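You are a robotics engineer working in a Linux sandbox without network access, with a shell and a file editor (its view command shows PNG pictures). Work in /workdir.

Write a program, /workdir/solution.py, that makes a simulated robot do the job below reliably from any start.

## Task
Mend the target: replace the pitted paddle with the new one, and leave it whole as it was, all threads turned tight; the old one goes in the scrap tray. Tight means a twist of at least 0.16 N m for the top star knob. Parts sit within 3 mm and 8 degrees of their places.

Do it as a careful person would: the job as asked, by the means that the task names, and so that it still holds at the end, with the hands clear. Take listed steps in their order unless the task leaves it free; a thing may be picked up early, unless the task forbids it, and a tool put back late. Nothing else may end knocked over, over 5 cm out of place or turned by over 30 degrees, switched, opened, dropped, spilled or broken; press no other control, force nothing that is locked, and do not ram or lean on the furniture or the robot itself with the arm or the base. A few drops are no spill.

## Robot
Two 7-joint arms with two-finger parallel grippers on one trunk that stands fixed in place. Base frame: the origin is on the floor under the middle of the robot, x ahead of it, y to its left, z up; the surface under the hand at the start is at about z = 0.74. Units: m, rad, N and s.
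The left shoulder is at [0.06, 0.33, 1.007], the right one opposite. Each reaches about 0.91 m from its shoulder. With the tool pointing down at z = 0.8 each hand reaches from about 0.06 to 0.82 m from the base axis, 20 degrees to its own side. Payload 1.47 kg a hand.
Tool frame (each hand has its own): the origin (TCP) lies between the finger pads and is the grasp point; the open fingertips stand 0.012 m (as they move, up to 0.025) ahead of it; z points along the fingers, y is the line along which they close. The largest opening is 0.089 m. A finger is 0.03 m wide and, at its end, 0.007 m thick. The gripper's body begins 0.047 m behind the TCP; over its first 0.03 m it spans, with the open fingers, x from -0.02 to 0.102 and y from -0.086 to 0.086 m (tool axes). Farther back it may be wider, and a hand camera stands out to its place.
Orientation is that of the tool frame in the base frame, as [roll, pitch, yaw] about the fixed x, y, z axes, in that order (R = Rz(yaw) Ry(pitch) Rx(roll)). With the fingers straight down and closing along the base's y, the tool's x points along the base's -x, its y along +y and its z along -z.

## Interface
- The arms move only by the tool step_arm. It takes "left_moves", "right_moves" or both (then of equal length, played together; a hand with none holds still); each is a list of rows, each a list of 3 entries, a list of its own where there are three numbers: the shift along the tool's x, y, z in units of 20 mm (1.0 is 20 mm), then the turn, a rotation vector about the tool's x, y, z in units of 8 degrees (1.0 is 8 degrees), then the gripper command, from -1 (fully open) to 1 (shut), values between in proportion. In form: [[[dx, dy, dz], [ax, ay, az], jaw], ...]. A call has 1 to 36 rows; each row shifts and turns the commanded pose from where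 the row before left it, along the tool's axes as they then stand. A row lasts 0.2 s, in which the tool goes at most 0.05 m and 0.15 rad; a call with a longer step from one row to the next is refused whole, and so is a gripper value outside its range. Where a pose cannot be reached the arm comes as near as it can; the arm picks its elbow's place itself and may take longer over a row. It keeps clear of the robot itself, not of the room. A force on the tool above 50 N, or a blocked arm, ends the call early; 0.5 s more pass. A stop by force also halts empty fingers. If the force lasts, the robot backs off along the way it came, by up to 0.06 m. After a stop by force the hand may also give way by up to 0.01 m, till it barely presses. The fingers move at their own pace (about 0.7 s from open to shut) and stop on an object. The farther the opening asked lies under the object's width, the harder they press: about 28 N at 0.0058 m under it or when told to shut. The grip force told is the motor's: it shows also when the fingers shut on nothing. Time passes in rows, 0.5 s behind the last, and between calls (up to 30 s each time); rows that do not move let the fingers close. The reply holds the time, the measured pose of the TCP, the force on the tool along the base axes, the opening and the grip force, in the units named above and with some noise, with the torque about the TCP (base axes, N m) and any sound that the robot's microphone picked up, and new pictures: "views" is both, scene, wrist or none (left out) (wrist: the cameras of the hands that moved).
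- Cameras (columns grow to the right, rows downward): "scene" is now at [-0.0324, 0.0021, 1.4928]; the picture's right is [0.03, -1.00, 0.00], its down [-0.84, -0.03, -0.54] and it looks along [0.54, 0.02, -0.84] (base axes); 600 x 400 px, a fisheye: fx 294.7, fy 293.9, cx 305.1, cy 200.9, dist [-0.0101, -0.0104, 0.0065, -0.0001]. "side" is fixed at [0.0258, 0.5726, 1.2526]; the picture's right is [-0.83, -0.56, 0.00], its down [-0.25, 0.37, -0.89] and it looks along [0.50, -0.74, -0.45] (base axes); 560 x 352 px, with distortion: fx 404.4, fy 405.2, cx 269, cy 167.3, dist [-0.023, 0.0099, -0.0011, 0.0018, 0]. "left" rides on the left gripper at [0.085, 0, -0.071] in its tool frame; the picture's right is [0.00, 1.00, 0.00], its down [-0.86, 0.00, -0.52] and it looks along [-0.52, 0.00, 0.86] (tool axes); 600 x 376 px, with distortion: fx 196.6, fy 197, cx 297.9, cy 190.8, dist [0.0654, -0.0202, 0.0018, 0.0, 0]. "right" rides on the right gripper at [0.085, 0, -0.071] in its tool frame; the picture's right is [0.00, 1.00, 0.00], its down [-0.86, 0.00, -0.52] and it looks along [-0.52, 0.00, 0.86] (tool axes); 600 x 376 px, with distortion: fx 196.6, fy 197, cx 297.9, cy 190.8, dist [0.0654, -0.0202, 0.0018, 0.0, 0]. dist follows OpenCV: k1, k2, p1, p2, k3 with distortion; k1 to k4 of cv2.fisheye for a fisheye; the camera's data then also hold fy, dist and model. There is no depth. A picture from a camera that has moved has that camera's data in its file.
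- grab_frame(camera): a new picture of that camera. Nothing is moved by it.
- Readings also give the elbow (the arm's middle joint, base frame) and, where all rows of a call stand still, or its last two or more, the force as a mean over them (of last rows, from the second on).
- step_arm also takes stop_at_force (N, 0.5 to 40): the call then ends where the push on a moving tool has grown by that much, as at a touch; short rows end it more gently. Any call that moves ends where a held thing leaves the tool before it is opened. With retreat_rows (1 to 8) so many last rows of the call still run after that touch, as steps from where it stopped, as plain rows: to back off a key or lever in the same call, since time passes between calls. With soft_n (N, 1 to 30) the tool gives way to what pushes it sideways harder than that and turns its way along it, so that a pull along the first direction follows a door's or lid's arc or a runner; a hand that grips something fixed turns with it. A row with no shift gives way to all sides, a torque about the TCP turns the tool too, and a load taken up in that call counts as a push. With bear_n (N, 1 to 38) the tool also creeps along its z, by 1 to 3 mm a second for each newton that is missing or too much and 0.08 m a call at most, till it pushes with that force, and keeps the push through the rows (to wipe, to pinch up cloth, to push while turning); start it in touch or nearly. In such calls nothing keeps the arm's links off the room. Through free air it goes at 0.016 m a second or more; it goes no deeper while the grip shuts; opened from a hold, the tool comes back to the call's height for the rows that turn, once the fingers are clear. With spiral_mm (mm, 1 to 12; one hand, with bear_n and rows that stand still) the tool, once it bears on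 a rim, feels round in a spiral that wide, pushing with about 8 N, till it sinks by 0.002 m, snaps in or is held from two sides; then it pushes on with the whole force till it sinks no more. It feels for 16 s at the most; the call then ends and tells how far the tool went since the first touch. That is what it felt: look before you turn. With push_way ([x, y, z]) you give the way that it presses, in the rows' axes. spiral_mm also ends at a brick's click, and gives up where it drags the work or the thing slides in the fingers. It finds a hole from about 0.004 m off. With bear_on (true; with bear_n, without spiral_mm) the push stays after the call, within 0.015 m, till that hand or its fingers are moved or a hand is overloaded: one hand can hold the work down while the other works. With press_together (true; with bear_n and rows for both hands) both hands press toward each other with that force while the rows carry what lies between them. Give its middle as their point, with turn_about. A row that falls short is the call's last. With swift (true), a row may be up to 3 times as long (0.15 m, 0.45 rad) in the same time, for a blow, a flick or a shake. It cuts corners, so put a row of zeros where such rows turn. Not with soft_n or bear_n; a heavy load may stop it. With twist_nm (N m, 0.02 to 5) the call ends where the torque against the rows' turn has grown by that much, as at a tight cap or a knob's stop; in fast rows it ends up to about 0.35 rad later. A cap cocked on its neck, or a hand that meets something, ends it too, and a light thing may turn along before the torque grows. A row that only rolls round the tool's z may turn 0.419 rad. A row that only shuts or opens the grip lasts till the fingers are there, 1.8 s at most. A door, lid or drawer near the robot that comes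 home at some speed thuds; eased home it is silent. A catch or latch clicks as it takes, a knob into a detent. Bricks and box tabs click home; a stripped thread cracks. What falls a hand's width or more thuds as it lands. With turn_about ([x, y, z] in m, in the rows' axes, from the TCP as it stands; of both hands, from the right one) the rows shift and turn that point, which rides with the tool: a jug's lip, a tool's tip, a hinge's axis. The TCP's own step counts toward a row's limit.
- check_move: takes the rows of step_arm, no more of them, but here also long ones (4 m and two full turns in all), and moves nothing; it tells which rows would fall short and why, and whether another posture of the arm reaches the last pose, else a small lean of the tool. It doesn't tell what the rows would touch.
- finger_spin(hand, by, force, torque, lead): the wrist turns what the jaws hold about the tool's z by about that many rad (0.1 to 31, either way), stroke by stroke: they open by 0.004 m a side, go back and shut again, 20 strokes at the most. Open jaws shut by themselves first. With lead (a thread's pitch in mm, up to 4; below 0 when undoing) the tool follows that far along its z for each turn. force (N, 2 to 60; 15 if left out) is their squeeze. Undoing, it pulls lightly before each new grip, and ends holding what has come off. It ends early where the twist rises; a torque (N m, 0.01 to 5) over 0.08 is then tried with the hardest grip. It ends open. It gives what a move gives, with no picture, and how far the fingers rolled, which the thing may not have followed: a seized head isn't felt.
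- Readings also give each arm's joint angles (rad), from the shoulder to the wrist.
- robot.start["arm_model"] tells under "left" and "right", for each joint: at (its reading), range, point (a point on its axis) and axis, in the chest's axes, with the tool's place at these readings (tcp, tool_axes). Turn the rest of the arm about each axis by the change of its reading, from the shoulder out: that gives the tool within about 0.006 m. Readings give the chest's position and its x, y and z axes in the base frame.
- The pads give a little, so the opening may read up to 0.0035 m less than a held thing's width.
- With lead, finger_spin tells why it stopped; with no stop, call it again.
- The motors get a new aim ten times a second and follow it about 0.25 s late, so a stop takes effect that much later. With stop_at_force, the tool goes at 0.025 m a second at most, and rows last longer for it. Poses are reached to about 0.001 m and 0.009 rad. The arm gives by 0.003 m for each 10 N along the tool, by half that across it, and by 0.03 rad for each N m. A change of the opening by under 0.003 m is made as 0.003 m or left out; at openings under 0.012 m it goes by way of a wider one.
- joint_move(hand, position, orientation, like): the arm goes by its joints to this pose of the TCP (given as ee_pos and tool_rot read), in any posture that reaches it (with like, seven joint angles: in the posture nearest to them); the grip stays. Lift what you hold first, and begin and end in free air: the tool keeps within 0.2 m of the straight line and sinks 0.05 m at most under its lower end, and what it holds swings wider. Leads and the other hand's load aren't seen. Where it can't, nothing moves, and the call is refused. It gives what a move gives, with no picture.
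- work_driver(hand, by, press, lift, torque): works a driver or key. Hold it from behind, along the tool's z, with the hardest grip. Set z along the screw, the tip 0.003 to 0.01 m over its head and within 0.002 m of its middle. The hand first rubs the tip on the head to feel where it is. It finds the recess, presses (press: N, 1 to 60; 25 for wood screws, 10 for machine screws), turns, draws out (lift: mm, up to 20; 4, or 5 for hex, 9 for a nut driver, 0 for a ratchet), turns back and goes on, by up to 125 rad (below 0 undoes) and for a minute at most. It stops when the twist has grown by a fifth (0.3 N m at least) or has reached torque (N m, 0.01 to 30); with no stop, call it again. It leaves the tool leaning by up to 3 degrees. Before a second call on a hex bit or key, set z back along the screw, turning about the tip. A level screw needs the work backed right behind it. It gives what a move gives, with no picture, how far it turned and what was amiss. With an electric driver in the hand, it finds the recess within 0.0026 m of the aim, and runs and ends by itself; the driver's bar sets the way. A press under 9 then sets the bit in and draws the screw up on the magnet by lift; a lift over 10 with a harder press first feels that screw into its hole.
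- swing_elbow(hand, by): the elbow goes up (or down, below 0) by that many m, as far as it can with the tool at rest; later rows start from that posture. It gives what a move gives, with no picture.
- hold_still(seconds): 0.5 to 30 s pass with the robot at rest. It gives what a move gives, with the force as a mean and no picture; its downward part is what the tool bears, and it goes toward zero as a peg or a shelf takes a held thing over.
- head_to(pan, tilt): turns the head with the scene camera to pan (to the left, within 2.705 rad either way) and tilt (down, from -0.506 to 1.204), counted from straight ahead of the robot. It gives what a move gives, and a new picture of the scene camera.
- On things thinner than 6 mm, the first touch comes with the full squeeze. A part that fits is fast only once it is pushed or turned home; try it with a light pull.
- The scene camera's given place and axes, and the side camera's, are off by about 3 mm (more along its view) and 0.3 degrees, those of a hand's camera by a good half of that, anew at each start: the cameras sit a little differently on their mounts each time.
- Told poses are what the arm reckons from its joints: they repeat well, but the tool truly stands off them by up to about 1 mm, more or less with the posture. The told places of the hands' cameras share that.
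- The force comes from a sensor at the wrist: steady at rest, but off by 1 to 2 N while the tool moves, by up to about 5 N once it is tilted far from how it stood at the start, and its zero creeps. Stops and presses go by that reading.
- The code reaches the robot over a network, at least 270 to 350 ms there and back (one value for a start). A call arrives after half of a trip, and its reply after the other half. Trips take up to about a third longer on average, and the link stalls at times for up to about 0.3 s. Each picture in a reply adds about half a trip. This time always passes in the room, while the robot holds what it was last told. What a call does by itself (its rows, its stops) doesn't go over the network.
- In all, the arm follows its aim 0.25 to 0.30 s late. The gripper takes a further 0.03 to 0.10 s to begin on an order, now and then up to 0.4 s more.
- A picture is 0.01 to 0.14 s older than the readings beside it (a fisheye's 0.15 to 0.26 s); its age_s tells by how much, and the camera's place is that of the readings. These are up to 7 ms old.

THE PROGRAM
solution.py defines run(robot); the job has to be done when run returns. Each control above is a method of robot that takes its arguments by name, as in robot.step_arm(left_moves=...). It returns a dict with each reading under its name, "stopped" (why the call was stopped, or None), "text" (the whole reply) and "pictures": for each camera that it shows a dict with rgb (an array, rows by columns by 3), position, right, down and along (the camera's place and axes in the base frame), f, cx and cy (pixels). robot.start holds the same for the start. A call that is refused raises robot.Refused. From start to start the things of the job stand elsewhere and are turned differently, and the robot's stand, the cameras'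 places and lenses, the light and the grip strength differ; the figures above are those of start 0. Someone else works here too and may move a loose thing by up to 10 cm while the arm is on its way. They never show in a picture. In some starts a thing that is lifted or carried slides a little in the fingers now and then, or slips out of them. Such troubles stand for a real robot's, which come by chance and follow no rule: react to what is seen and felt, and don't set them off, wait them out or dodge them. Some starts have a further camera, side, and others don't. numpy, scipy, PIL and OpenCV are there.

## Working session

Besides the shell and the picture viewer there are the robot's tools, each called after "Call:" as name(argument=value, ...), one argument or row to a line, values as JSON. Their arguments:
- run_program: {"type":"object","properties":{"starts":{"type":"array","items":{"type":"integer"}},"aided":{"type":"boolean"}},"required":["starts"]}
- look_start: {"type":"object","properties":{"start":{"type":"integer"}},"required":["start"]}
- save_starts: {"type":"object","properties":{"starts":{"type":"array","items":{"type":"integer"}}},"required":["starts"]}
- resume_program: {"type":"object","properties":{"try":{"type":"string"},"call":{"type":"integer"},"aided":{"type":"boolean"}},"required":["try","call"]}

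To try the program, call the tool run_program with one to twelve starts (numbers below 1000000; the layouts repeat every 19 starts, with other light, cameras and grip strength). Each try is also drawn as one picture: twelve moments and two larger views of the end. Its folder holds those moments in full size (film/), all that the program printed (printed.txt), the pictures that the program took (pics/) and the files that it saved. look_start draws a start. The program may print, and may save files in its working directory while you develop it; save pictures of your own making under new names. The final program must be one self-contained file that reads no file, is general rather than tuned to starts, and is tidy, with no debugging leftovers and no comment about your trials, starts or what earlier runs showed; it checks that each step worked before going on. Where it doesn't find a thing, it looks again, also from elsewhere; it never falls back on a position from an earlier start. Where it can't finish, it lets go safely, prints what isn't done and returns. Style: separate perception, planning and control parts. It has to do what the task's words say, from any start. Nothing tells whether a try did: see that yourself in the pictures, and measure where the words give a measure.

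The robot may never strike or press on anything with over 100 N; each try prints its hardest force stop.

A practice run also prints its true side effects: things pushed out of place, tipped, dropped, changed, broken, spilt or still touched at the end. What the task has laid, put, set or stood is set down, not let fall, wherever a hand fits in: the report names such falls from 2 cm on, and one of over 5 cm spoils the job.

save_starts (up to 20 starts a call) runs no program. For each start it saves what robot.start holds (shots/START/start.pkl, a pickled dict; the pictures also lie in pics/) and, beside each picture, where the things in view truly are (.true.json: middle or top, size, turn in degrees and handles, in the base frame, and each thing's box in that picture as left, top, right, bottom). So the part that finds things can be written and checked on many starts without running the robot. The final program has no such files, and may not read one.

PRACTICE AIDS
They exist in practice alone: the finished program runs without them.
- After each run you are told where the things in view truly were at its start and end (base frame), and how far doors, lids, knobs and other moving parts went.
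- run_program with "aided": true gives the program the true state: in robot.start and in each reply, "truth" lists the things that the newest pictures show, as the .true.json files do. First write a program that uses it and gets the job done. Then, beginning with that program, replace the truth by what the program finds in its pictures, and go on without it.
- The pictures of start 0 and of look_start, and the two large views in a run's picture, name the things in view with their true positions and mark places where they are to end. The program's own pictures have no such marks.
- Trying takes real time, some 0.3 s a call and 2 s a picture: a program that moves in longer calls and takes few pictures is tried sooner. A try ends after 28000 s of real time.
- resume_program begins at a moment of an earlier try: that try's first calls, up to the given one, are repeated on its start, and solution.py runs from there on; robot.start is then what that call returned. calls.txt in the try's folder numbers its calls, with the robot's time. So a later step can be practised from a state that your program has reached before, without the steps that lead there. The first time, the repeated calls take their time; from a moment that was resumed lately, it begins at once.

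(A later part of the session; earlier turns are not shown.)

```bash
cd /workdir && cat src/35_fit.py src/40_search.py src/45_scene.py
```

```text
# ============================================================================
# Perception: shapes fitted to the edges in the pictures
# ============================================================================

# For each tint, the mix of red, green, blue and linear brightness in which it stands out from what is around it.
CONTRAST = {"orange": (1, -1, 0, 0), "red": (1, -1, 0, 0), "yellow": (0.3, 0.7, -1, 0), "brass": (0.7, 0.3, -1, 0),
            "wood": (1, 0, -1, 0), "black": (0, 0, 0, -1), "bore": (0, 0, 0, -1),
            "steel": (0.33, 0.34, 0.33, 0), "white": (0.33, 0.34, 0.33, 0)}
AGAINST = {(tint, "red"): (0, 1, -1, 0) for tint in ("orange", "yellow", "brass")}
EITHER_WAY = ("steel", "white")
NUDGES = np.array([1e-4] * 3 + [0.02] * 3)


class Edges:
    """The visible outline of one body in one view, and where the picture shows it."""

    def __init__(self, view, body, others, span):
        eye, pixel = view.eye, 1.0 / view.focal[0]
        local, outward, tint = body.shape.outline(carry(inv(body.pose), eye), 2.0 * pixel)
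        points, outward = carry(body.pose, local), outward @ body.pose[:3, :3].T
        distance = np.linalg.norm(points - eye, axis=1)
        step = outward * (distance * pixel)[:, None]
        keep = view.inside(view.project(points), span + 2)
        tint, points, distance, step = (a[keep] for a in (tint, points, distance, step))
        bodies = [body] + others + view.hands
        _, inner = first_hit(bodies, eye, points - 0.3 * step)
        behind, outer = first_hit(bodies, eye, points + 1.2 * step)
        front, _ = first_hit(bodies, eye, points)
        keep = (inner == tint) & (outer != tint) & (behind > distance - 0.004) & (front > distance - 0.004)
        keep &= (tint != "black") | (outer != "hand")
        self.points, self.tint, step = points[keep], tint[keep], step[keep]
        self.mix = np.array([AGAINST.get(pair, CONTRAST[pair[0]]) for pair in zip(self.tint, outer[keep])])
        pixels = view.project(self.points)
        along = view.project(self.points + np.cross(step, unit(self.points - eye))) - pixels
        self.normal = unit(along[:, ::-1] * (1, -1))
        self.normal *= np.sign(np.sum(self.normal * (view.project(self.points + step) - pixels), 1))[:, None]
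        self.view, self.pixels, self.span = view, pixels, span
        self.offset, self.strength = self.search() if len(pixels) else (np.zeros(0), np.zeros(0))

    def search(self):
        """The nearest clear edge along each normal, and how strong it is."""
        at = np.arange(-np.ceil(self.span) - 1.0, np.ceil(self.span) + 1.01, 0.5)
        line = self.pixels[:, None] + at[:, None] * self.normal[:, None]
        side = (self.normal[:, ::-1] * (1, -1))[:, None]
        colours = sum(sample(self.view.smooth, line + k * side) for k in (-0.8, 0.0, 0.8)) / 3
        profile = np.einsum("nkc,nc->nk", colours, self.mix)
        slope, at = profile[:, :-2] - profile[:, 2:], at[2:-2]
        slope = np.where(np.isin(self.tint, EITHER_WAY)[:, None], np.abs(slope), slope)
        left, middle, right = slope[:, :-2], slope[:, 1:-1], slope[:, 2:]
        peaks = np.where((middle >= left) & (middle > right), middle, 0.0)
        best = np.argmax(peaks * np.exp(-0.5 * (at / (0.7 * self.span)) ** 2), 1)
        rows = np.arange(len(best))
        a, b, c = left[rows, best], middle[rows, best], right[rows, best]
        fine = np.clip(0.25 * (a - c) / np.minimum(a - 2 * b + c, -1e-6), -0.25, 0.25)
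        return at[best] + fine, np.maximum(peaks[rows, best], 0.0)

    @property
    def trust(self):
        return np.where(np.isin(self.tint, EITHER_WAY), 0.25, 1.0)

    @property
    def weight(self):
        clear = self.strength ** 2 / (self.strength ** 2 + 6.0 ** 2)
        return self.trust * clear / (1 + (self.offset / max(0.35 * self.span, 0.5)) ** 2)

    def slopes(self, frame):
        """How the outline's pixels move along their normals as the body moves along and about a frame's axes."""
        moved = [carry(frame @ twist(nudge) @ inv(frame), self.points) for nudge in np.diag(NUDGES)]
        return np.sum((self.view.project(np.array(moved)) - self.pixels) * self.normal, 2).T / NUDGES


class Guess(Body):
    """A body whose pose is uncertain by so many millimetres and degrees, along and about the given axes."""

    def __init__(self, shape, pose, spread, axes=np.eye(4)):
        super().__init__(shape, pose)
        self.first, self.frame = pose, axes.copy()
        self.frame[:3, 3] = pose[:3, 3]
        self.spread = np.array(spread, float) * [1e-3, 1e-3, 1e-3, 1, 1, 1]
        self.moved = np.zeros(6)

    def move(self, step):
        self.moved += step
        self.pose = self.frame @ twist(self.moved) @ inv(self.frame) @ self.first


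def fit(views, guesses, others=(), spans=(6, 4, 3, 2, 1.5, 1.5), mount=None):
    """Moves the guesses till their outlines lie on the views' edges.

    With mount, a guess of the camera's place on its hand, the views' cameras are moved along with it."""
    unknowns = list(guesses) + ([mount] if mount else [])
    stiffness = np.concatenate([guess.spread for guess in unknowns]) ** -2.0
    for span in spans:
        matrix, pull = np.diag(stiffness), -stiffness * np.concatenate([guess.moved for guess in unknowns])
        for view in views:
            for index, guess in enumerate(guesses):
                edges = Edges(view, guess, [g for g in guesses if g is not guess] + list(others), span)
                slopes = np.zeros((len(edges.offset), len(stiffness)))
                frame = shift(*guess.place - guess.frame[:3, 3]) @ guess.frame
                slopes[:, 6 * index:6 * index + 6] = edges.slopes(frame)
                if mount:
                    slopes[:, -6:] = -edges.slopes(view.pose)
                matrix += slopes.T @ (slopes * edges.weight[:, None])
                pull += slopes.T @ (edges.offset * edges.weight)
        for guess, step in zip(unknowns, np.linalg.solve(matrix, pull).reshape(-1, 6)):
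            guess.move(step)
        for view in views if mount else ():
            view.pose = view.told @ mount.pose


def agreement(views, body, others=()):
    """The share of a body's visible outline that lies on clear edges in the views, and how long that outline is."""
    edges = [Edges(view, body, list(others), 2.5) for view in views]
    matched = sum(e.trust @ (ramp(e.strength, 1.5, 4.0) * ramp(np.abs(e.offset), 1.8, 0.9)) for e in edges)
    length = sum(e.trust.sum() for e in edges)
    return matched / max(length, 8.0), length


def colour_match(views, body, mark, others):
    """How much of a body's coloured mark, where it is in sight, has its colour in the views."""
    tint, shades = mark.tints[0], []
    points = carry(body.pose, np.vstack([p.middle + 0.7 * (p.skin(mark.radius / 6) - p.middle) for p in mark.prisms]))
    for view in views:
        pixels = view.project(points)
        own, seen = first_hit([body], view.eye, points)
        front, _ = first_hit(list(others) + view.hands, view.eye, points)
        shades += sample(view.likeness(tint), pixels[view.inside(pixels) & (seen == tint) & (own < front)]).tolist()
    return np.mean(shades) if shades else 0.0


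# ============================================================================
# Perception: the search for things on the table
# ============================================================================

WORK_AREA = (0.12, 0.86), (-0.72, 0.40)


class Plan:
    """A grid over a part of the table, onto which the views are projected."""

    def __init__(self, views, known, area=WORK_AREA, cell=0.003):
        self.views, self.cell = views, cell
        self.clear = [view.clear_of(known) for view in views]
        self.corner = np.array([area[0][0], area[1][0]])
        self.grid = np.dstack(np.meshgrid(*(np.arange(*span, cell) for span in area), indexing="ij"))

    def at(self, height):
        return np.dstack([self.grid, np.full(self.grid.shape[:2], height)])

    def layers(self, tint, heights):
        """For each height, how well all the views that see a cell agree that it is of that tint."""
        images = [np.dstack([view.likeness(tint), clear]) for view, clear in zip(self.views, self.clear)]
        result = {}
        for height in heights:
            points = self.at(height)
            total, count = 0.0, 0.0
            for view, image in zip(self.views, images):
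                likeness, clear = np.moveaxis(sample(image, view.project(points)), 2, 0)
                total, count = total + clear * np.log(0.08 + 0.92 * likeness), count + clear
            needed = min(len(self.views), 2) - 0.5
            result[height] = np.where(count > needed, np.exp(total / np.maximum(count, 0.5)), 0.08).astype(np.float32)
        return result

    def depth(self, region):
        """For each cell, how far it lies within a region; outside it this is negative."""
        if not region.any():
            return np.full(region.shape, -1.0)
        return (ndimage.distance_transform_edt(region) - ndimage.distance_transform_edt(~region)) * self.cell

    def footprint(self, bodies):
        """The cells that lie under the bodies."""
        covered = np.zeros(self.grid.shape[:2], np.uint8)
        for body in bodies:
            cells = np.column_stack(self.cells(carry(body.pose, body.shape.corners))[::-1])
            cv2.fillConvexPoly(covered, cv2.convexHull(cells.astype(np.int32)), 1)
        return covered > 0

    def cells(self, points):
        cells = np.round((np.asarray(points)[..., :2] - self.corner) / self.cell).astype(int)
        return tuple(np.moveaxis(np.clip(cells, 0, np.array(self.grid.shape[:2]) - 1), -1, 0))

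    def search(self, marks, rests, period, count, odds=1.0):
        """The likeliest poses, best first, of a thing that lies in one of its rests; marks are its coloured parts."""
        probes = [[probe for mark in marks for probe in self.probes(mark, rest)] for rest in rests]
        border = int(max(np.abs(point[:2]).max() for each in probes for _, point, _ in each) * 1.5 / self.cell) + 1
        layers = {}
        for tint in {tint for tint, _, _ in probes[0]}:
            heights = {point[2] for each in probes for other, point, _ in each if other == tint}
            layers[tint] = {h: np.pad(layer, border, "edge") for h, layer in self.layers(tint, heights).items()}
        rows, columns = self.grid.shape[:2]
        found = []
        for rest, each in zip(rests, probes):
            for yaw in np.arange(0, period, 10):
                score, spin = np.zeros((rows, columns), np.float32), turn(Z, yaw)[:2, :2]
                for tint, point, weight in each:
                    i, j = np.round(spin @ point[:2] / self.cell).astype(int) + border
                    score += weight * layers[tint][point[2]][i:i + rows, j:j + columns]
                score *= odds
                for _ in range(2):
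                    i, j = np.unravel_index(score.argmax(), score.shape)
                    found.append((score[i, j] / len(marks), level(*self.grid[i, j], 0, yaw) @ rest))
                    score[max(i - border, 0):i + border, max(j - border, 0):j + border] = 0
        poses = []
        for score, pose in sorted(found, key=lambda entry: -entry[0]):
            gaps = np.array([gap(pose, other) for other in poses]).reshape(-1, 2)
            crowded = np.sum(gaps[:, 0] < border * self.cell) >= count - 2
            if score > 0.1 and len(poses) < count and not crowded and not np.all(gaps < (0.02, 25), 1).any():
                poses.append(pose)
        return poses

    @staticmethod
    def probes(mark, rest):
        """Tint, place and weight of points within a mark, which count for it, and beside it, which count against."""
        spacing = mark.shape.radius / 8
        within = np.vstack([p.middle + 0.9 * (p.skin(spacing) - p.middle) for p in mark.shape.prisms])
        within = carry(rest @ mark.pose, within)
        ring = (0.004 + 0.9 * spacing) * np.array([turn(Z, a)[:3, 0] for a in range(0, 360, 45)])
        beside = (within[:, None] + ring).reshape(-1, 3)
        apart, _ = KDTree(within[:, :2]).query(beside[:, :2])
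        beside = beside[apart > 0.85 * np.linalg.norm(ring[0])]
        probes = []
        for points, weight in ((within, 1.0), (beside, -0.7)):
            points = points[np.random.default_rng(0).permutation(len(points))[:max(50, int(1200 * mark.shape.radius))]]
            points[:, 2] = np.round(points[:, 2] / 0.005) * 0.005
            probes += [(mark.shape.tints[0], point, weight / len(points)) for point in points]
        return probes


class Clutter(Plan):
    """The low things without a model that stand round a place: where no view shows the table behind."""

    HEIGHT, shape = 0.02, None

    def __init__(self, views, known, middle):
        super().__init__(views, known, [(value - 0.1, value + 0.1) for value in middle[:2]], 0.001)
        images = [np.dstack([view.likeness("table") * clear, clear]) for view, clear in zip(views, self.clear)]
        covered = True
        for share in (0.1, 0.75):
            points = self.at(TABLE + share * self.HEIGHT)
            seen = np.max([sample(image, view.project(points)) for view, image in zip(views, images)], 0)
            covered &= (seen[..., 0] < 0.3) & (seen[..., 1] > 0.5)
        covered = ndimage.binary_opening(covered, iterations=3)
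        self.room = -self.depth(ndimage.binary_fill_holes(ndimage.binary_closing(covered, np.ones((9, 9)))))

    def distance(self, points):
        return np.maximum(self.room[self.cells(points)], points[:, 2] - TABLE - self.HEIGHT)


class Backdrop:
    """The large things without a model that stand behind the work; they are taken to rise steeply from their feet."""

    SLOPE, LEAST, shape = 1.4, 0.04, None

    def __init__(self, plan, covered):
        self.plan = plan
        self.heights = TABLE + self.SLOPE * (plan.depth(plan.depth(covered) > self.LEAST) + self.LEAST)

    def height(self, points):
        return self.heights[self.plan.cells(points)]

    def distance(self, points):
        return (points[:, 2] - self.height(points)) / np.hypot(1, self.SLOPE)


# ============================================================================
# Perception: what is believed about the scene
# ============================================================================

FURNITURE = ("stand", "block", "tray")
BELIEVED, CERTAIN = 0.55, 0.78
STAND_SPREAD, MOUNT_SPREAD = (5, 5, 0.3, 0.05, 0.05, 3), (1.5, 1.5, 2, 0.2, 0.2, 0.2)


class Scene:
    """Where the things are, which parts are on the post, and where the table is bare."""

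    def __init__(self):
        self.things, self.stack = {}, list(AS_FOUND)
        self.mount = np.eye(4)
        self.plan, self.bare, self.tabletop, self.backdrop = None, None, None, None

    def pose(self, name):
        return self.things[name].pose

    def besides(self, *names):
        return [body for name, body in self.things.items() if name not in names]

    def seat(self, name):
        return self.pose("stand") @ SEATS[name]

    def post(self, height):
        """The point on the post's axis at a height over the table."""
        return carry(self.pose("stand"), (0, 0, height))

    def on_axis(self, pose):
        return np.linalg.norm(pose[:2, 3] - self.post(0)[:2]) < 0.005

    def on_table(self, points):
        """Whether points lie over the part of the table where the work is done, as far as that is known."""
        return self.plan is None or self.tabletop[self.plan.cells(points)]

    def paddles(self):
        """The paddles on the post, from the bottom up."""
        return sorted(filter(is_paddle, self.stack), key=lambda name: SEATS[name][2, 3])

    def riders(self, stand):
        """The parts on the post, as they would be with the stand at that pose."""
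        if "stand" not in self.things:
            return {part: Body(KINDS[part].shape, stand @ SEATS[part]) for part in self.stack}
        moved = stand @ inv(self.pose("stand"))
        return {part: Body(KINDS[part].shape, moved @ self.pose(part)) for part in self.stack}

    def put(self, name, pose):
        """Records a thing's pose; what is on the post goes with the stand."""
        if name == "stand":
            self.things.update(self.riders(pose))
        elif name not in FURNITURE:
            if KINDS[name].reversible and tilt(pose) > 90:
                pose = pose @ turn(X, 180)
            self.stack = [part for part in self.stack if part != name]
            if self.on_axis(pose) and 0.04 < pose[2, 3] - TABLE < POST_TOP + KNOB_HALF and tilt(pose) < 15:
                self.stack.append(name)
        self.things[name] = Body(KINDS[name].shape, pose)

    def around(self, name, pose):
        """The other things, as they would stand if this one were at that pose."""
        if name != "stand":
            return self.besides(name)
        return self.besides(name, *self.stack) + list(self.riders(pose).values())

    def refine(self, name, pose, views, reach=1.0):
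        """A pose fitted to the views from a first guess, and how well it agrees with them."""
        if name in FURNITURE:
            spread = (4 * reach, 4 * reach, 0.2, 0.05, 0.05, 4 * reach)
        elif self.on_axis(pose):
            pose = level(*self.post(pose[2, 3] - TABLE), heading(pose))
            spread = (0.7, 0.7, 2 * reach, 2, 2, 5 * reach)
        else:
            spread = np.array([3, 3, 2, 3, 3, 5]) * reach
        spans = (8, 6, 4, 3, 2, 1.5, 1.5) if reach > 1 else (4, 3, 2, 1.5, 1.5)
        results = []
        for phase in (0, 20, 40) if name == "knob" else (0,):
            guess = Guess(KINDS[name].shape, pose @ turn(Z, phase), spread)
            fit(views, [guess], self.around(name, pose), spans)
            results.append((guess.pose, self.support(name, guess.pose, views, expected=reach <= 1)))
        return max(results, key=lambda result: result[1])

    def support(self, name, pose, views, expected):
        """From 0 to 1, how well the views bear out a thing at a pose, by its outline and its colour.

        Glare can hide the colour, so a good outline is enough where the thing is expected."""
        kind, others = KINDS[name], self.around(name, pose)
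        body = Body(kind.shape, pose)
        share = agreement(views, body, others)[0]
        if name == "knob":
            share *= 1.0 if expected else np.clip(colour_match(views, body, kind.mark, others) + 0.25, 0.72, 1.0)
        elif name != "white paddle":
            share *= max(ramp(colour_match(views, body, kind.mark, others), 0.1, 0.45), 0.68 * expected)
        if name in FURNITURE or self.on_axis(pose):
            return share
        buried, afloat = self.height(body.place[None]) < 0.0045, self.height(carry(pose, kind.shape.corners)) > 0.004
        return 0.0 if buried else 0.8 * share if afloat or not self.on_table(body.place) else share

    def height(self, points):
        """The least distance of some points from the table and from what stands on it."""
        solids = [self.things[name] for name in FURNITURE if name in self.things]
        return np.min([points[:, 2] - TABLE] + [solid.distance(points) for solid in solids])

    def confirm(self, name, views):
        """Whether the views show a thing near where it is believed to be; if so, its pose is brought up to date.

        A paddle on the post may have swung. The white one is too faint to draw a fit, so it is always searched for."""
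        for reach in (1.0, 2.5) if name != "white paddle" else ():
            pose, share = self.refine(name, self.pose(name), views, reach)
            if share > BELIEVED + 0.05 * (reach > 1):
                self.put(name, pose)
                return True
        return name in self.paddles() and self.choose(name, self.on_post(name, views), views)

    def on_post(self, name, views):
        """The likeliest poses of a part at its seat, if that is free, and lodged on the top of the post."""
        if name in FURNITURE or any(SEATS[part] is SEATS[name] for part in self.stack if part != name):
            return []
        swung = [spun(self.seat(name), yaw) for yaw in range(0, 360, 3 if is_paddle(name) else 360)]
        swung.sort(key=lambda pose: -self.support(name, pose, views, False))
        return swung[:3] + [level(*self.post(POST_TOP + 0.01), heading(self.pose(name)))]

    def has_left(self, name, view):
        """Whether a view shows clearly that a thing is no longer where it was."""
        _, length = agreement([view], self.things[name], self.besides(name))
        return length > 60 and self.refine(name, self.pose(name), [view])[1] < 0.45

    def candidates(self, name, views, area=WORK_AREA):
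        """Poses at which the views' colours suggest the thing to be."""
        if name == "white paddle":
            return []
        kind, riders = KINDS[name], self.stack if name == "stand" else []
        marks = [Body(kind.mark, np.eye(4))]
        marks += [Body(KINDS[part].mark, SEATS[part]) for part in riders if KINDS[part].mark.tints[0] in HUES]
        bases = [base for base in FURNITURE if KINDS[base].mark.tints[0] != kind.mark.tints[0]]
        plan = Plan(views, self.besides(name, *bases, *riders), area)
        if name in FURNITURE or is_paddle(name):
            return plan.search(marks, kind.rests, kind.period, 6)
        odds = np.where(self.on_table(plan.grid), 1.0, 0.3)
        return [pose for rest in kind.rests for pose in plan.search(marks, [rest], kind.period, 4, odds)]

    def choose(self, name, poses, views):
        """Takes the pose that fits the views best, if it fits well."""
        pose, share = self.best_of(name, poses, views)
        if share <= BELIEVED + 0.1:
            return False
        if name == "stand":
            pose = max((pose, pose @ turn(Z, 180)), key=lambda stand: self.riders_seen(stand, views))
        else:
            pose, _ = max((pose, share), self.best_of(name, self.lookalikes(name, pose), views), key=lambda r: r[1])
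        self.put(name, pose)
        return True

    def best_of(self, name, poses, views):
        return max((self.refine(name, pose, views, 2.5) for pose in poses), key=lambda r: r[1], default=(None, 0.0))

    def lookalikes(self, name, pose):
        """Other poses in the same place that are easily taken for this one."""
        kind = KINDS[name]
        if name in FURNITURE:
            return [pose @ turn(Z, 90 if name == "tray" else 180)]
        if self.on_axis(pose):
            return []
        if is_paddle(name):
            return [level(*carry(pose, (hub + slide, 0, 0))[:2], 0, heading(pose) + about) @ rest
                    for about, hub in ((0, 0.0), (180, DISC_AT + DISC_RADIUS))
                    for slide in np.linspace(-0.03, 0.03, 5) for rest in kind.rests[:2]]
        return [level(*pose[:2, 3], pose[2, 3] - rest[2, 3], yaw) @ rest for rest in kind.rests
                for yaw in (range(0, kind.period, 30) if 45 < tilt(rest) < 135 else (0,))]

    def update_block(self, place, views):
        """Brings the peg block up to date, unless it is known to stand well away from a place."""
        block = self.things.get("block")
        if block is None or block.distance(place[None])[0] < 0.05 and not self.confirm("block", views):
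            self.choose("block", self.candidates("block", views), views)

    def riders_seen(self, stand, views):
        """How well the views bear out the paddles on a stand at that pose; this tells its front from its back."""
        riders = self.riders(stand)
        guesses = [Guess(body.shape, body.pose, (1, 1, 1, 1, 2, 3)) for name, body in riders.items() if is_paddle(name)]
        fit(views, guesses, spans=(3, 2))
        return sum(agreement(views, guess, [g for g in guesses if g is not guess])[0] for guess in guesses)

    def find_stand(self, views):
        """Finds the stand while the camera's place on the hand is still uncertain, by fitting both."""
        pose, _ = self.best_of("stand", self.candidates("stand", views), views)
        if pose is None:
            return False
        stand = Guess(KINDS["stand"].shape, pose, STAND_SPREAD)
        fit(views, [stand], self.around("stand", pose), mount=Guess(None, self.mount, MOUNT_SPREAD))
        return self.choose("stand", [stand.pose], views)

    def calibrate(self, views):
        """Fits the stand and its parts together with the camera's place on the hand, from views all round them."""
        stand = Guess(KINDS["stand"].shape, self.pose("stand"), STAND_SPREAD)
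        parts = {name: Guess(KINDS[name].shape, self.pose(name), (4, 4, 1, 1, 2, 4)) for name in self.stack}
        mount = Guess(None, self.mount, MOUNT_SPREAD)
        fit(views, [stand, *parts.values()], self.besides("stand", *parts), (8, 6, 4, 3, 2, 1.5, 1.5), mount)
        if agreement(views, stand, parts.values())[0] < 0.8:
            return False
        self.mount = mount.pose
        self.put("stand", stand.pose)
        for name, part in parts.items():
            self.put(name, part.pose)
        return True

    def grip_on(self, name, view, tool, grip):
        """A held part's pose in the tool's frame, fitted from how it lay there before, and how far to believe it."""
        results = []
        for pitch, sunk in ((0, 0), (0, 0.004), (10, 0), (-10, 0), (20, 0.003), (-20, 0.003)):
            start = tool @ shift(*grip[:3, 3] + sunk * Z) @ turn(Y, pitch) @ shift(*-grip[:3, 3]) @ grip
            for phase in (0, 20, 40) if name == "knob" else (0,):
                guess = Guess(KINDS[name].shape, start @ turn(Z, phase), (2, 0.6, 3, 0.5, 3, 3), tool)
                fit([view], [guess], self.besides(name), (5, 4, 3, 2, 1.5, 1.5))
                found = inv(tool) @ guess.pose
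                slid, leaned = gap(grip, found)[0], abs(untwist(found @ inv(grip))[4])
                results.append((found, agreement([view], guess, self.besides(name))[0] - 10 * slid - 0.008 * leaned))
            best = max(results, key=lambda result: result[1])
            if best[1] > CERTAIN:
                break
        return best

    def map_table(self, views):
        """Finds the bare table: what has its colour and joins up with the part in front of the target."""
        self.plan = plan = Plan(views, self.besides("block", "tray"))
        plain = plan.layers("table", [TABLE])[TABLE] > 0.45
        known = plan.depth(plan.footprint(self.besides())) > -0.015
        behind = plan.grid[..., 0] > self.post(0)[0]
        patches, _ = ndimage.label(plan.depth(plain | known) > 0.012)
        self.bare = plain & (plan.depth(np.isin(patches, patches[~behind]) & (patches > 0)) > -0.018)
        self.tabletop = plan.depth(ndimage.binary_fill_holes(self.bare | known)) > -0.015
        self.backdrop = Backdrop(plan, behind & ~self.bare & ~known)

    def mark_clutter(self, view, held):
        """Strikes from the bare table what one more view shows to be covered."""
        pixels = view.project(self.plan.at(TABLE))
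        covered = view.clear_of(self.besides("block", "tray") + [held]) * (1 - view.likeness("table"))
        self.bare &= ~ndimage.binary_opening(sample(covered, pixels) > 0.7, iterations=2)
```

```bash
cd /workdir && cat src/50_planning.py
```

```text
# ============================================================================
# Planning: grasps, and places to put things
# ============================================================================

SHOULDER, SHOULDER_HEIGHT = np.array([0.06, -0.33]), 1.007
WRIST_BACK, WRIST_ASIDE, ARM_SPAN = 0.247, 0.076, (0.112, 0.642)
REACH, NEAR_EDGE = 0.70, 0.34
TRAVEL = TABLE + POST_TOP + 0.073
ROOM, LOW_CARRY, FIRM_DEPTH = 0.024, 0.055, 0.01
LEAN_BACK, LEAN_AHEAD = 30, 50
TIPPING = 28, 120  # The tilts at which a round part topples: between its foot and its side, and its side and its top.
OPENINGS = (0.018, 0), (0.009, 1.5)


def pointing_down(place, yaw):
    return level(*place, yaw) @ DOWN


def bearing(place):
    """The compass direction of a place from the right shoulder."""
    return np.degrees(np.arctan2(*(np.asarray(place)[:2] - SHOULDER)[::-1]))


def tool_yaw(tool):
    return heading(tool @ turn(Z, 90)) - 90


def wrist_yaw(tool):
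    """The tool's yaw, counted so that it lies within the turn that the right wrist can make at that place."""
    middle = bearing(tool[:3, 3]) - 175
    return middle + wrap(tool_yaw(tool) - middle)


def within_reach(place):
    """The nearest place that the right hand reaches with ease."""
    out = np.array([max(place[0], 0.22), place[1]]) - SHOULDER
    return np.r_[SHOULDER + unit(out) * np.clip(np.linalg.norm(out), 0.22, REACH - 0.04), place[2]]


def overhead(tool):
    """The pose straight above this one at which the hand clears everything."""
    return shift(z=max(TRAVEL - tool[2, 3], 0)) @ tool


def reaches(tool):
    """Whether the right arm can come down to a pose, judged by how far its wrist would be from its shoulder."""
    drawn_back = tool @ shift(z=-0.06)
    for pose in (tool, drawn_back, overhead(tool), overhead(drawn_back)):
        x, y, z = carry(inv(pose), (*SHOULDER, SHOULDER_HEIGHT))
        if not ARM_SPAN[0] < np.hypot(np.hypot(x, y) - WRIST_ASIDE, z + WRIST_BACK) < ARM_SPAN[1]:
            return False
    return True


def clearance(tool, opening, obstacles, table=True):
    """The least distance of the hand from the obstacles and the table."""
    points, hand = carry(tool, hand_skin(round(opening, 3))), Body(hand_shape(round(opening, 3)), tool)
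    distances = [points[:, 2].min() - TABLE] * table + [body.distance(points).min() for body in obstacles]
    peaks = [body.peak for body in obstacles if body.shape]
    return min(distances + hand.distance(np.reshape(peaks, (-1, 3))).tolist(), default=np.inf)


def clutter_under(scene, tool, opening):
    """How much of the hand would come low over things that have no model, from 0 to 1."""
    points = carry(tool, hand_skin(round(opening, 3)))
    points = points[points[:, 2] < TABLE + 0.11]
    unknown = ~scene.bare[scene.plan.cells(points)]
    for body in scene.things.values():
        unknown &= body.distance(points * (1, 1, 0) + (0, 0, TABLE + 0.005)) > 0.015
    weights = np.where(points[:, 2] < TABLE + 0.022, 10.0, 1.0)
    return unknown @ weights / max(weights.sum(), 1.0)


class Grasp:
    """The tool's pose in a part's frame, the part's width there, the opening to come with, and the pads' overlap.

    A makeshift grasp will do to carry the part, but not to put it on the post."""

    def __init__(self, local, girth, opening, depth, cost, makeshift=False):
        self.local, self.girth, self.opening, self.depth, self.cost = local, girth, opening, depth, cost
        self.makeshift = makeshift

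    def fits(self, width):
        """Whether fingers that have shut to this width have the part between them."""
        least = min(self.girth / 2, 0.008) if self.makeshift else self.girth - 0.005
        return least < width < self.girth + 0.004

    def likeness(self, other):
        """From 0 to 1, how nearly the fingers come down in the same places."""
        distance, angle = gap(self.local, other.local)
        return np.exp(-(distance + abs(self.opening - other.opening) / 2) / 0.004 - min(angle, 180 - angle) / 15)


def grasp_family(frame, half, girth, turns, offsets):
    """Grasps from the top of a frame in the part: at several turns, offsets along the pads, depths and openings."""
    depths = ((half + 0.003, 0), (0.011, 1.5), (0.0078, 4), (0.005, 6))
    for (yaw, cost), offset, (depth, shallow), (spare, tight) in itertools.product(turns, offsets, depths, OPENINGS):
        local = frame @ turn(Z, yaw) @ shift(offset, 0, half - depth + tip_reach(girth)) @ DOWN
        yield Grasp(local, girth, girth + spare, depth, cost + 300 * abs(offset) + shallow + tight)


def lowest_tips(kind, pose, lean):
    """The height for the fingertips that just clears what a part lies on, with the hand leaning by so much."""
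    ground = max(TABLE, carry(pose, kind.shape.corners)[:, 2].min() - 0.0015)
    return ground + 0.0015 + 0.015 * np.sin(np.radians(abs(lean)))


def righting_grasps(kind, pose):
    """Grasps of a fallen round part, with the hand leaning back so that it can raise the part by leaning ahead."""
    if tilt(pose) > 135:
        yaws, girth, offset = heading(pose) + 30 + np.arange(0, 360, 60), 0.9 * kind.girth, 0.006
    else:
        top = heading(pose @ turn(Y, -90))
        yaws, girth, offset = (top, top + 180) if kind.reversible else (top,), kind.girth, 0.002 * kind.reversible
    for yaw, lean, (spare, tight) in itertools.product(yaws, (LEAN_BACK, LEAN_BACK / 2, 0), OPENINGS):
        spot = level(*pose[:2, 3], lowest_tips(kind, pose, lean), yaw)
        tips = spot @ shift(-offset) @ turn(Y, lean) @ turn(Z, 180) @ DOWN
        cost = tight + 0.2 * (LEAN_BACK - lean)
        yield Grasp(inv(pose) @ tips @ shift(z=-tip_reach(girth)), girth, girth + spare, FIRM_DEPTH, cost)


def makeshift_grasps(name, pose):
    """Grasps that bring a part out of a tight or far place: anywhere along it, off its middle, or leaning."""
    kind = KINDS[name]
    skin = carry(pose, np.vstack([prism.skin(0.002) for prism in kind.shape.prisms]))
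    turns, offsets = range(0, 360, 180 if is_paddle(name) else 15), (0, -0.006, 0.006, -0.011, 0.011)
    for point, yaw, offset, lean in itertools.product(extent(name), turns, offsets, (0, -LEAN_BACK, LEAN_BACK)):
        spot = level(*carry(pose, point)[:2], lowest_tips(kind, pose, lean), heading(pose) + yaw)
        tips = spot @ shift(offset) @ turn(Y, lean) @ DOWN
        x, y, z = carry(inv(tips), skin).T
        between = y[(np.abs(x) < 0.014) & (z < -0.002)]
        if len(between) > 20:
            girth = np.ptp(between)
            local = inv(pose) @ tips @ shift(0, between.min() + girth / 2, -tip_reach(girth))
            cost = 20 * point[0] + 300 * abs(offset) + 0.05 * abs(lean) + 150 * girth * (not is_paddle(name))
            for spare, tight in OPENINGS:
                yield Grasp(local, girth, girth + spare, FIRM_DEPTH, cost + tight, makeshift=True)


def grasps_for(name, pose, on_post):
    kind = KINDS[name]
    if not is_paddle(name) and tilt(pose) > 45:
        return righting_grasps(kind, pose)
    offsets = (0.0,) if on_post or name == "knob" else (0.0, -0.004, 0.004, -0.008, 0.008)
    if not is_paddle(name):
        return grasp_family(np.eye(4), kind.half, kind.girth, [(yaw, 0) for yaw in range(0, 360, 15)], offsets)
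    if tilt(pose) < 45:
        askew = (0,) if on_post else (0, -10, 10, -20, 20)
        turns = [(side + yaw, cost + 0.08 * abs(yaw)) for side, cost in ((180, 0), (0, 2)) for yaw in askew]
        return grasp_family(np.eye(4), kind.half, kind.girth, turns, offsets)
    frame = turn(X, -90 if pose[2, 1] > 0 else 90)
    return grasp_family(frame, HUB_RADIUS, 2 * HUB_HALF, [(180, 0), (0, 1)], offsets)


def grip_frame(scene, name):
    """A part's pose as grasps take it: on the post it is upright on the axis, and a round part stands level."""
    pose = scene.pose(name)
    if name in scene.stack:
        return level(*scene.post(pose[2, 3] - TABLE), heading(pose))
    if not is_paddle(name) and tilt(pose) < 20:
        return level(*pose[:3, 3], heading(pose))
    return pose


def choose_grasp(scene, name, yaw, clutter, failed):
    """The best grasp that the hand has room for, unlike those that failed, or None; yaw is the hand's turn so far."""
    pose = grip_frame(scene, name)
    if name in scene.stack:
        return cheapest(scene, name, list(grasps_for(name, pose, True)), yaw, [], failed)
    families = grasps_for(name, pose, False), makeshift_grasps(name, pose)
    for family in families if len(failed) < 3 else reversed(families):
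        grasps = [grasp for grasp in family if reaches(pose @ grasp.local)]
        best = cheapest(scene, name, grasps, yaw, [scene.backdrop, *clutter], failed)
        if best:
            return best
    return None


def cheapest(scene, name, grasps, yaw, unmodelled, failed):
    pose, obstacles = grip_frame(scene, name), scene.besides(name)
    for grasp in grasps:
        grasp.cost += abs(wrist_yaw(pose @ grasp.local) - yaw) / 400 + 6 * sum(map(grasp.likeness, failed))
    best, least = None, np.inf
    for grasp in sorted(grasps, key=lambda g: g.cost):
        if grasp.cost >= least:
            break
        tool = pose @ grasp.local
        rises = (0.0,) if tilt(tool) > 168 else np.arange(0.0, 0.16, 0.02)
        room = min(clearance(shift(z=rise) @ tool, grasp.opening, obstacles) - 0.05 * rise for rise in rises)
        cost = grasp.cost + 1500 * max(0.0035 - room, 0) + 20 * clutter_under(scene, tool, grasp.opening)
        cost += 1500 * max(0.002 - clearance(tool, grasp.opening, unmodelled, table=False), 0)
        if room > 0.0008 and cost < least:
            best, least = grasp, cost
    return best


def pinch_pose(scene, name, pose):
    """The tool's pose with the fingertips at a paddle's disc, leaning outward if another paddle is above it."""
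    tips = [pose @ shift(DISC_AT) @ turn(Y, lean) @ turn(Z, 180) @ DOWN for lean in (0, 35, 40)]
    tools = [tip @ shift(z=-tip_reach(0.0)) for tip in tips]
    return max(tools, key=lambda tool: min(clearance(tool, 0.005, scene.besides(name)), 0.007))


def elbow_room(scene, name):
    """For each cell of the table, the distance to the nearest thing other than the named one."""
    return scene.plan.depth(scene.bare & ~scene.plan.footprint(scene.besides(name)))


def extent(name):
    """Points along a part that need room round them."""
    return [(x, 0, 0) for x in ((0, DISC_AT / 2, DISC_AT + 0.01) if is_paddle(name) else (0,))]


def needs_righting(name, grip):
    """Whether a round part is held otherwise than from its top."""
    return not is_paddle(name) and tilt(grip) < 150


def off_upright(kind, pose):
    return min(tilt(pose), 180 - tilt(pose)) if kind.reversible else tilt(pose)


def resting(name, grip):
    """The pose on the table that suits a held part: one that rights it, else one that keeps the hand most upright."""
    kind = KINDS[name]
    if needs_righting(name, grip):
        plumb, leaning = (turn(Y, -lean) @ turn(Z, 180) @ DOWN for lean in (0, LEAN_AHEAD))
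        before, after = (off_upright(kind, tool @ grip) for tool in (plumb, leaning))
        tool = leaning if any(after < angle < before for angle in TIPPING) else plumb
        pose = tool @ grip
        lowest = min(carry(pose, kind.shape.corners)[:, 2].min(), carry(tool, hand_skin(kind.girth))[:, 2].min())
        return shift(*-pose[:2, 3], TABLE - lowest) @ pose
    rests = kind.rests[:2] if is_paddle(name) else kind.rests[:1]
    flips = (0, 180) if kind.reversible else (0,)
    return max((rest @ turn(X, flip) for rest in rests for flip in flips), key=lambda pose: tilt(pose @ inv(grip)))


def choose_spot(scene, name, grip, opening, yaw):
    """A free place near the stand to set a held part down: the part's pose there, or None.

    If the part will still have to be righted, there must be room for that too."""
    room, rest = elbow_room(scene, name), resting(name, grip)
    places = scene.plan.grid[::4, ::4].reshape(-1, 2)
    out = np.linalg.norm(places - SHOULDER, axis=1)
    places = places[(room[scene.plan.cells(places)] > ROOM) & (out > 0.24) & (out < REACH - 0.03)]
    options = []
    for turned in range(0, 360, 30):
        pose = turn(Z, turned) @ rest
        free = np.min([room[scene.plan.cells(places + spot[:2])] for spot in carry(pose, extent(name))], 0)
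        from_post = places - scene.post(0)[:2]
        cost = np.linalg.norm(from_post, axis=1) - 6 * np.minimum(free, 0.05)
        cost += 0.7 * np.maximum(from_post[:, 0], 0) + 2 * np.maximum(NEAR_EDGE - places[:, 0], 0)
        cost += abs(wrist_yaw(shift(*scene.post(0)) @ pose @ inv(grip)) - yaw) / 3000
        if needs_righting(name, grip):
            cost += 0.5 * np.abs(unit(places - SHOULDER) @ (pose @ inv(grip))[:2, 2] - 0.2)
        options += [(cost[i], shift(*places[i]) @ pose) for i in np.flatnonzero(free > ROOM)]
    for _, pose in sorted(options, key=lambda option: option[0]):
        tools = [pose @ inv(grip)]
        if not is_paddle(name) and tilt(pose) > 45:
            tools.append(pose @ next(righting_grasps(KINDS[name], pose)).local)
        if all(map(reaches, tools)) and all(has_room(scene, name, tool, opening) for tool in tools):
            return pose
    return None


def has_room(scene, name, tool, opening):
    return (clearance(tool, opening, [scene.backdrop, *scene.besides(name)], table=False) > 0.015
            and clutter_under(scene, tool, opening) < 0.15)


def short_carry(scene, name, tool, opening):
    """The shortest shift, made low over the table, that gives a gripped part room all round; or None."""
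    room, points = elbow_room(scene, name), carry(scene.pose(name), extent(name))
    obstacles = [scene.backdrop, *scene.besides(name)]
    for step in sorted(np.mgrid[-0.2:0.2:0.01, -0.2:0.2:0.01, 0:1].reshape(3, -1).T, key=np.linalg.norm):
        if room[scene.plan.cells(points + step)].min() > ROOM + 0.01 and all(
                clearance(shift(*share * step + LOW_CARRY * Z) @ tool, opening, obstacles) > 0.005
                for share in np.linspace(0, 1, 6)):
            return shift(*step)
    return None


def spot_is_free(scene, name, pose):
    return elbow_room(scene, name)[scene.plan.cells(carry(pose, extent(name)))].min() > ROOM - 0.006


def spot_in_tray(scene, name, grip):
    """A pose in the middle of the tray, turned so that the hand need not reach far."""
    middle = scene.things["tray"].place
    pose = level(*middle[:2], TRAY_FLOOR, bearing(middle)) @ resting(name, grip)
    return shift(*-pose[:2, :3] @ KINDS[name].shape.middle) @ pose
```

```bash
cd /workdir && sed -n 1,330p src/70_job.py
```

```text
# ============================================================================
# The job
# ============================================================================

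SURVEY_HEIGHT = 1.10
SURVEY_POSES = (0.32, -0.36, -15), (0.33, 0.0, 0), (0.54, -0.06, 180), (0.55, -0.42, 180)
RIGHT_REST = pointing_down((0.32, -0.36, SURVEY_HEIGHT), -15)
RIGHT_POSTURE = [1.1, -0.6, -0.4, 2.0, -0.3, 1.7, -2.4]
LEFT_POSTURE = [0.8, -0.3, -0.2, 1.8, 0.0, 1.6, -2.5]
LEFT_REST = pointing_down((0.38, 0.48, 1.12), 0)
MEETING = level(0.45, -0.03, 1.02, 90)
DISC_UPRIGHT = MEETING @ shift(DISC_AT + 0.017) @ turn(Y, -90)
DISC_FLAT = DISC_UPRIGHT @ turn(Z, 90)
STROKE, BRISK, GENTLE, TIGHT = 280.0, 12.0, 6.0, 0.215
GIVE, IN_LINE = 0.00012, 2.0
ATTEMPTS = 12


class Job:
    def __init__(self, robot):
        self.robot = robot
        self.right, self.left = Arm(robot, "right"), Arm(robot, "left")
        self.scene = Scene()
        self.held, self.grip, self.grasp, self.passed = None, None, None, None
        self.mislaid, self.doubted, self.failed_grasps = set(), set(), []
        self.knob_tight, self.leeway = True, np.zeros(3)

    def steps(self):
        return [("find the target and the new paddle", self.prepare),
                ("unscrew the knob", lambda: self.take_off("knob")),
                ("take off the yellow paddle", lambda: self.take_off("yellow paddle")),
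                ("take off the sleeve", lambda: self.take_off("upper sleeve")),
                ("put the pitted paddle in the scrap tray", lambda: self.scrap("pitted paddle")),
                ("put on the new paddle", lambda: self.put_on("new paddle")),
                ("put back the sleeve", lambda: self.put_on("upper sleeve")),
                ("put back the yellow paddle", lambda: self.put_on("yellow paddle")),
                ("screw the knob on tight", self.screw_on),
                ("check the scrap tray", self.inspect_tray),
                ("check the target", self.inspect_target)]

    def do(self):
        """Works through the steps; returns those that are not done."""
        steps = self.steps()
        while steps and self.attempt(*steps[0]):
            steps.pop(0)
        self.mislaid.clear()
        self.attempt("let go and draw back", self.withdraw)
        return [title for title, _ in steps]

    def attempt(self, title, step):
        for _ in range(ATTEMPTS):
            try:
                self.recover()
                for name in KINDS:
                    if name in self.mislaid:
                        self.locate(name)
                step()
                return True
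            except (Setback, self.robot.Refused) as trouble:
                print(f"Trying to {title}: {trouble}")
        return False

    def recover(self):
        """Gives up a part that has left the hand or is caught, and brings the hand up with care."""
        right = self.right
        if self.passed:
            self.empty_left()
        self.send_left_home()
        if self.held:
            self.scene.put(self.held, right.pose @ self.grip)
            threaded = self.held == "knob" and "knob" in self.scene.stack
            if not self.grasp.fits(right.width) or threaded and not self.comes_off():
                self.abandon()
        if right.place[2] < TRAVEL - 0.01:
            if self.grasp and not self.held:
                right.grip(self.grasp.opening)
            if not right.rise(TRAVEL, (6, 9)) and right.stopped != OUT_OF_REACH:
                if self.held:
                    self.abandon()
                raise Setback("the hand is caught")
        if right.strayed or right.contorted:
            self.unwind()

    def unwind(self):
        """Draws the right hand up and inward, and gives the arm its usual posture again."""
        right = self.right
        inward = (RIGHT_REST - right.aim)[:2, 3] / 4
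        if not right.feel(shift(*inward, SURVEY_HEIGHT - right.aim[2, 3]) @ right.aim, 6):
            right.reposture(RIGHT_REST, RIGHT_POSTURE)

    def abandon(self):
        self.mislaid.add(self.held)
        self.let_go()

    def withdraw(self):
        if self.held:
            self.park()
        self.right.travel(RIGHT_REST)

    # ---- Looking ----

    def view(self):
        view = View(self.right.picture(), self.scene.mount, self.right.body)
        if self.held:
            self.scene.put(self.held, self.right.pose @ self.grip)
        return view

    def view_from(self, place, yaw):
        place = within_reach(place)
        if self.scene.backdrop:
            place[2] = np.clip(self.scene.backdrop.height(place) + 0.12, place[2], SURVEY_HEIGHT)
        self.right.travel(pointing_down(place, yaw))
        return self.view()

    def survey(self, ahead=0.0):
        """Views of the whole table, from its near side and from its far side."""
        return [self.view_from((x + ahead, y, SURVEY_HEIGHT), yaw) for x, y, yaw in SURVEY_POSES]

    def circle_stand(self):
        place = (*self.scene.post(0)[:2], TRAVEL)
        yaws = [bearing(place) - turned for turned in (25, 125, 225)]
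        return [self.view_from(place, yaw) for yaw in sorted(yaws, key=lambda yaw: abs(yaw - self.right.yaw))]

    def look_near(self, name, middle, turned):
        """Searches round a place with two views from either side of it; a falling part may have swung the paddles."""
        scene, yaw = self.scene, bearing(middle) - 20 - turned
        views = [self.view_from(carry(level(*middle[:2], TRAVEL, yaw), (0, side, 0)), yaw) for side in (-0.07, 0.07)]
        area = [(value - 0.2, value + 0.2) for value in middle[:2]]
        for paddle in scene.paddles()[1:] if name not in FURNITURE else ():
            scene.confirm(paddle, views)
        return scene.choose(name, scene.on_post(name, views) + scene.candidates(name, views, area), views)

    def locate(self, name):
        """Finds a thing anew: on the post or round its last place, and then all over the table."""
        if not any(self.look_near(name, middle, turned)
                   for turned, ahead in ((0, 0.0), (120, 0.06)) for middle in self.likely_places(name, ahead)):
            raise Setback(f"the {name} is not to be found")
        self.mislaid.discard(name)
        self.doubted.add(name)

    def likely_places(self, name, ahead):
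        """Where to look for a thing: at its last place and all over the table; a doubted place comes last."""
        last = [self.scene.things[name].middle] if name in self.scene.things else []
        if name not in self.doubted:
            yield from last
        for pose in self.scene.candidates(name, self.survey(ahead))[:3]:
            yield carry(pose, KINDS[name].shape.middle)
        if name in self.doubted:
            yield from last

    def watch(self):
        """A view in which the stand must still be in its place."""
        view = self.view()
        if self.scene.has_left("stand", view):
            self.mislaid.add("stand")
            raise Setback("the stand is not where it was")
        return view

    def confirm(self, name, views):
        if not self.scene.confirm(name, views):
            self.mislaid.add(name)
            raise Setback(f"the {name} is not where it was")

    def check_grip(self, view):
        """Measures how the held part lies in the fingers; if in doubt, once more against another background."""
        right, scene, before = self.right, self.scene, self.right.aim
        if not self.grasp.fits(right.width):
            raise Setback(f"the {self.held} is not in the fingers")
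        fits = [scene.grip_on(self.held, view, right.pose, self.grip)]
        if fits[0][1] < CERTAIN:
            right.travel(spun(before, -40))
            fits.append(scene.grip_on(self.held, self.view(), right.pose, self.grip))
            right.travel(before)
        grip, belief = max(fits, key=lambda result: result[1])
        if belief > 0.4:
            self.grip = grip
        scene.put(self.held, right.pose @ self.grip)

    def prepare(self):
        scene = self.scene
        self.left.reposture(LEFT_REST, LEFT_POSTURE)
        self.right.reposture(RIGHT_REST, RIGHT_POSTURE)
        for ahead in (0.0, 0.06, 0.12):
            views = self.survey(ahead)
            if scene.find_stand(views) and scene.calibrate(self.circle_stand()):
                break
        else:
            raise Setback("the target is not to be found")
        for view in views:
            view.pose = view.told @ scene.mount
        for name in ("tray", "new paddle", "block"):
            scene.choose(name, scene.candidates(name, views), views)
        scene.map_table(views)
        for name in ("tray", "new paddle"):
            if name not in scene.things:
                self.locate(name)

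    # ---- Handling parts ----

    def planned_grasp(self, name, clutter=()):
        self.grasp = choose_grasp(self.scene, name, self.right.yaw, clutter, self.failed_grasps)
        if self.grasp is None:
            self.mislaid.add(name)
            raise Setback(f"there is no room to grip the {name}")
        return grip_frame(self.scene, name) @ self.grasp.local

    def go_above(self, tool, opening=None):
        target = overhead(tool)
        if opening not in (None, self.right.opening) or not np.allclose(target, self.right.aim, atol=1e-4):
            self.right.travel(target, opening)

    def close_on(self, name):
        """Looks at a part from above and from close by, and shuts the fingers on it."""
        scene = self.scene
        tool = self.planned_grasp(name)
        self.go_above(pointing_down(within_reach(tool[:3, 3]), tool_yaw(tool)), self.grasp.opening)
        views, clutter = [self.watch()], []
        if name in scene.stack:
            self.confirm("stand", views)
        self.confirm(name, views)
        if name not in scene.stack:
            self.hover(self.planned_grasp(name), 0.06)
            views.append(self.view())
            scene.update_block(scene.things[name].place, views)
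            if name in self.doubted:
                scene.choose(name, [scene.pose(name)], views)
            self.confirm(name, views)
            clutter = [Clutter(views, scene.besides(), scene.things[name].place)]
        tool = self.planned_grasp(name, clutter)
        self.failed_grasps.append(self.grasp)
        self.hover(tool, 0.03 if name in scene.stack else 0.04)
        if not self.reach_for(tool):
            self.mislaid.add(name)
            raise Setback(f"the fingers did not get hold of the {name}")
        self.held, self.grip, self.failed_grasps = name, inv(self.grasp.local), []
        self.doubted.discard(name)

    def reach_for(self, tool):
        """Feels the last of the way to a grasp and shuts the fingers; tells whether they have the part."""
        right = self.right
        if right.feel(right.trimmed(tool), 4) and np.linalg.norm(right.place - tool[:3, 3]) > 0.002:
            return False
        right.grip(0.0)
        return self.grasp.fits(right.width)

    def hover(self, tool, distance):
        """Brings the open hand to a distance short of a grasp."""
        right, target = self.right, tool @ shift(z=-distance)
        if abs(wrist_yaw(target) - right.yaw) > 25 or np.linalg.norm((target - right.aim)[:2, 3]) > 0.03:
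            self.go_above(target, self.grasp.opening)
        if abs(right.opening - self.grasp.opening) > 0.002:
            right.grip(self.grasp.opening)
        right.move(target, 0.03)

    def lift(self):
        """Draws the held part straight up, slowly till it is clear of what was round it."""
        right, name = self.right, self.held
        rise = 0.02
        if name in self.scene.stack:
            rise = self.scene.post(POST_TOP + 0.004 + KINDS[name].half)[2] - (right.aim @ self.grip)[2, 3]
        height = right.aim[2, 3] + max(rise, 0.004)
        if not (right.rise(height, (5,)) or self.grasp.fits(right.width) and right.rise(height, (9,))):
            self.abandon()
            raise Setback(f"the {name} is caught or has slipped")
        self.go_above(right.aim)
        self.scene.put(name, right.pose @ self.grip)
        if not self.grasp.fits(right.width):
            raise Setback(f"the {name} did not come along")

    def grip_deeper(self):
        """Takes a part that the fingertips only just hold to a place close by with more room, and grips it anew."""
        right, name = self.right, self.held
        step = short_carry(self.scene, name, right.aim, self.grasp.opening)
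        if step is not None and not right.feel(shift(z=LOW_CARRY) @ right.aim, 5):
            moved = step @ right.aim @ self.grip
            self.lower(level(*moved[:2, 3], 0, heading(moved)) @ resting(name, self.grip))
            self.close_on(name)

    def pick(self, name):
        if self.held != name:
            self.close_on(name)
            if self.grasp.depth < FIRM_DEPTH and name not in self.scene.stack:
                self.grip_deeper()
            if name == "knob" and name in self.scene.stack:
                self.unscrew()
            self.lift()

    def let_go(self):
        name, self.held = self.held, None
        self.scene.put(name, self.right.pose @ self.grip)
        self.right.grip(self.grasp.opening)

    def leave(self, name, pose):
        """Opens the hand, draws it out along the fingers, and makes sure that the part has stayed at that pose."""
        right = self.right
        self.let_go()
        self.scene.put(name, pose)
        right.move(right.aim @ shift(z=-0.05), 0.02)
        if name in self.scene.stack:
            self.go_above(right.aim)
        self.confirm(name, [self.view()])
        self.go_above(right.aim)

    def set_down(self, pose):
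        self.go_above(pose @ inv(self.grip))
        self.lower(pose)

    def lower(self, pose):
        right, name, tool = self.right, self.held, pose @ inv(self.grip)
        right.move(shift(z=LOW_CARRY) @ tool, 0.035)
        if not right.feel(shift(z=0.008) @ tool, 3):
            right.feel(shift(z=-0.012) @ tool, 2, 0.002)
        if not right.stopped or right.place[2] > tool[2, 3] + 0.007:
            self.scene.bare[self.scene.plan.cells(carry(pose, extent(name)))] = False
            raise Setback(f"the {name} did not come down on a clear surface")
        self.leave(name, pose)

    def park(self):
        scene, name = self.scene, self.held
        for _ in range(4):
            pose = choose_spot(scene, name, self.grip, self.grasp.opening, self.right.yaw)
            if pose is None:
                break
            self.go_above(pose @ inv(self.grip))
            view = self.watch()
            self.check_grip(view)
            scene.mark_clutter(view, scene.things[name])
            if spot_is_free(scene, name, pose):
```

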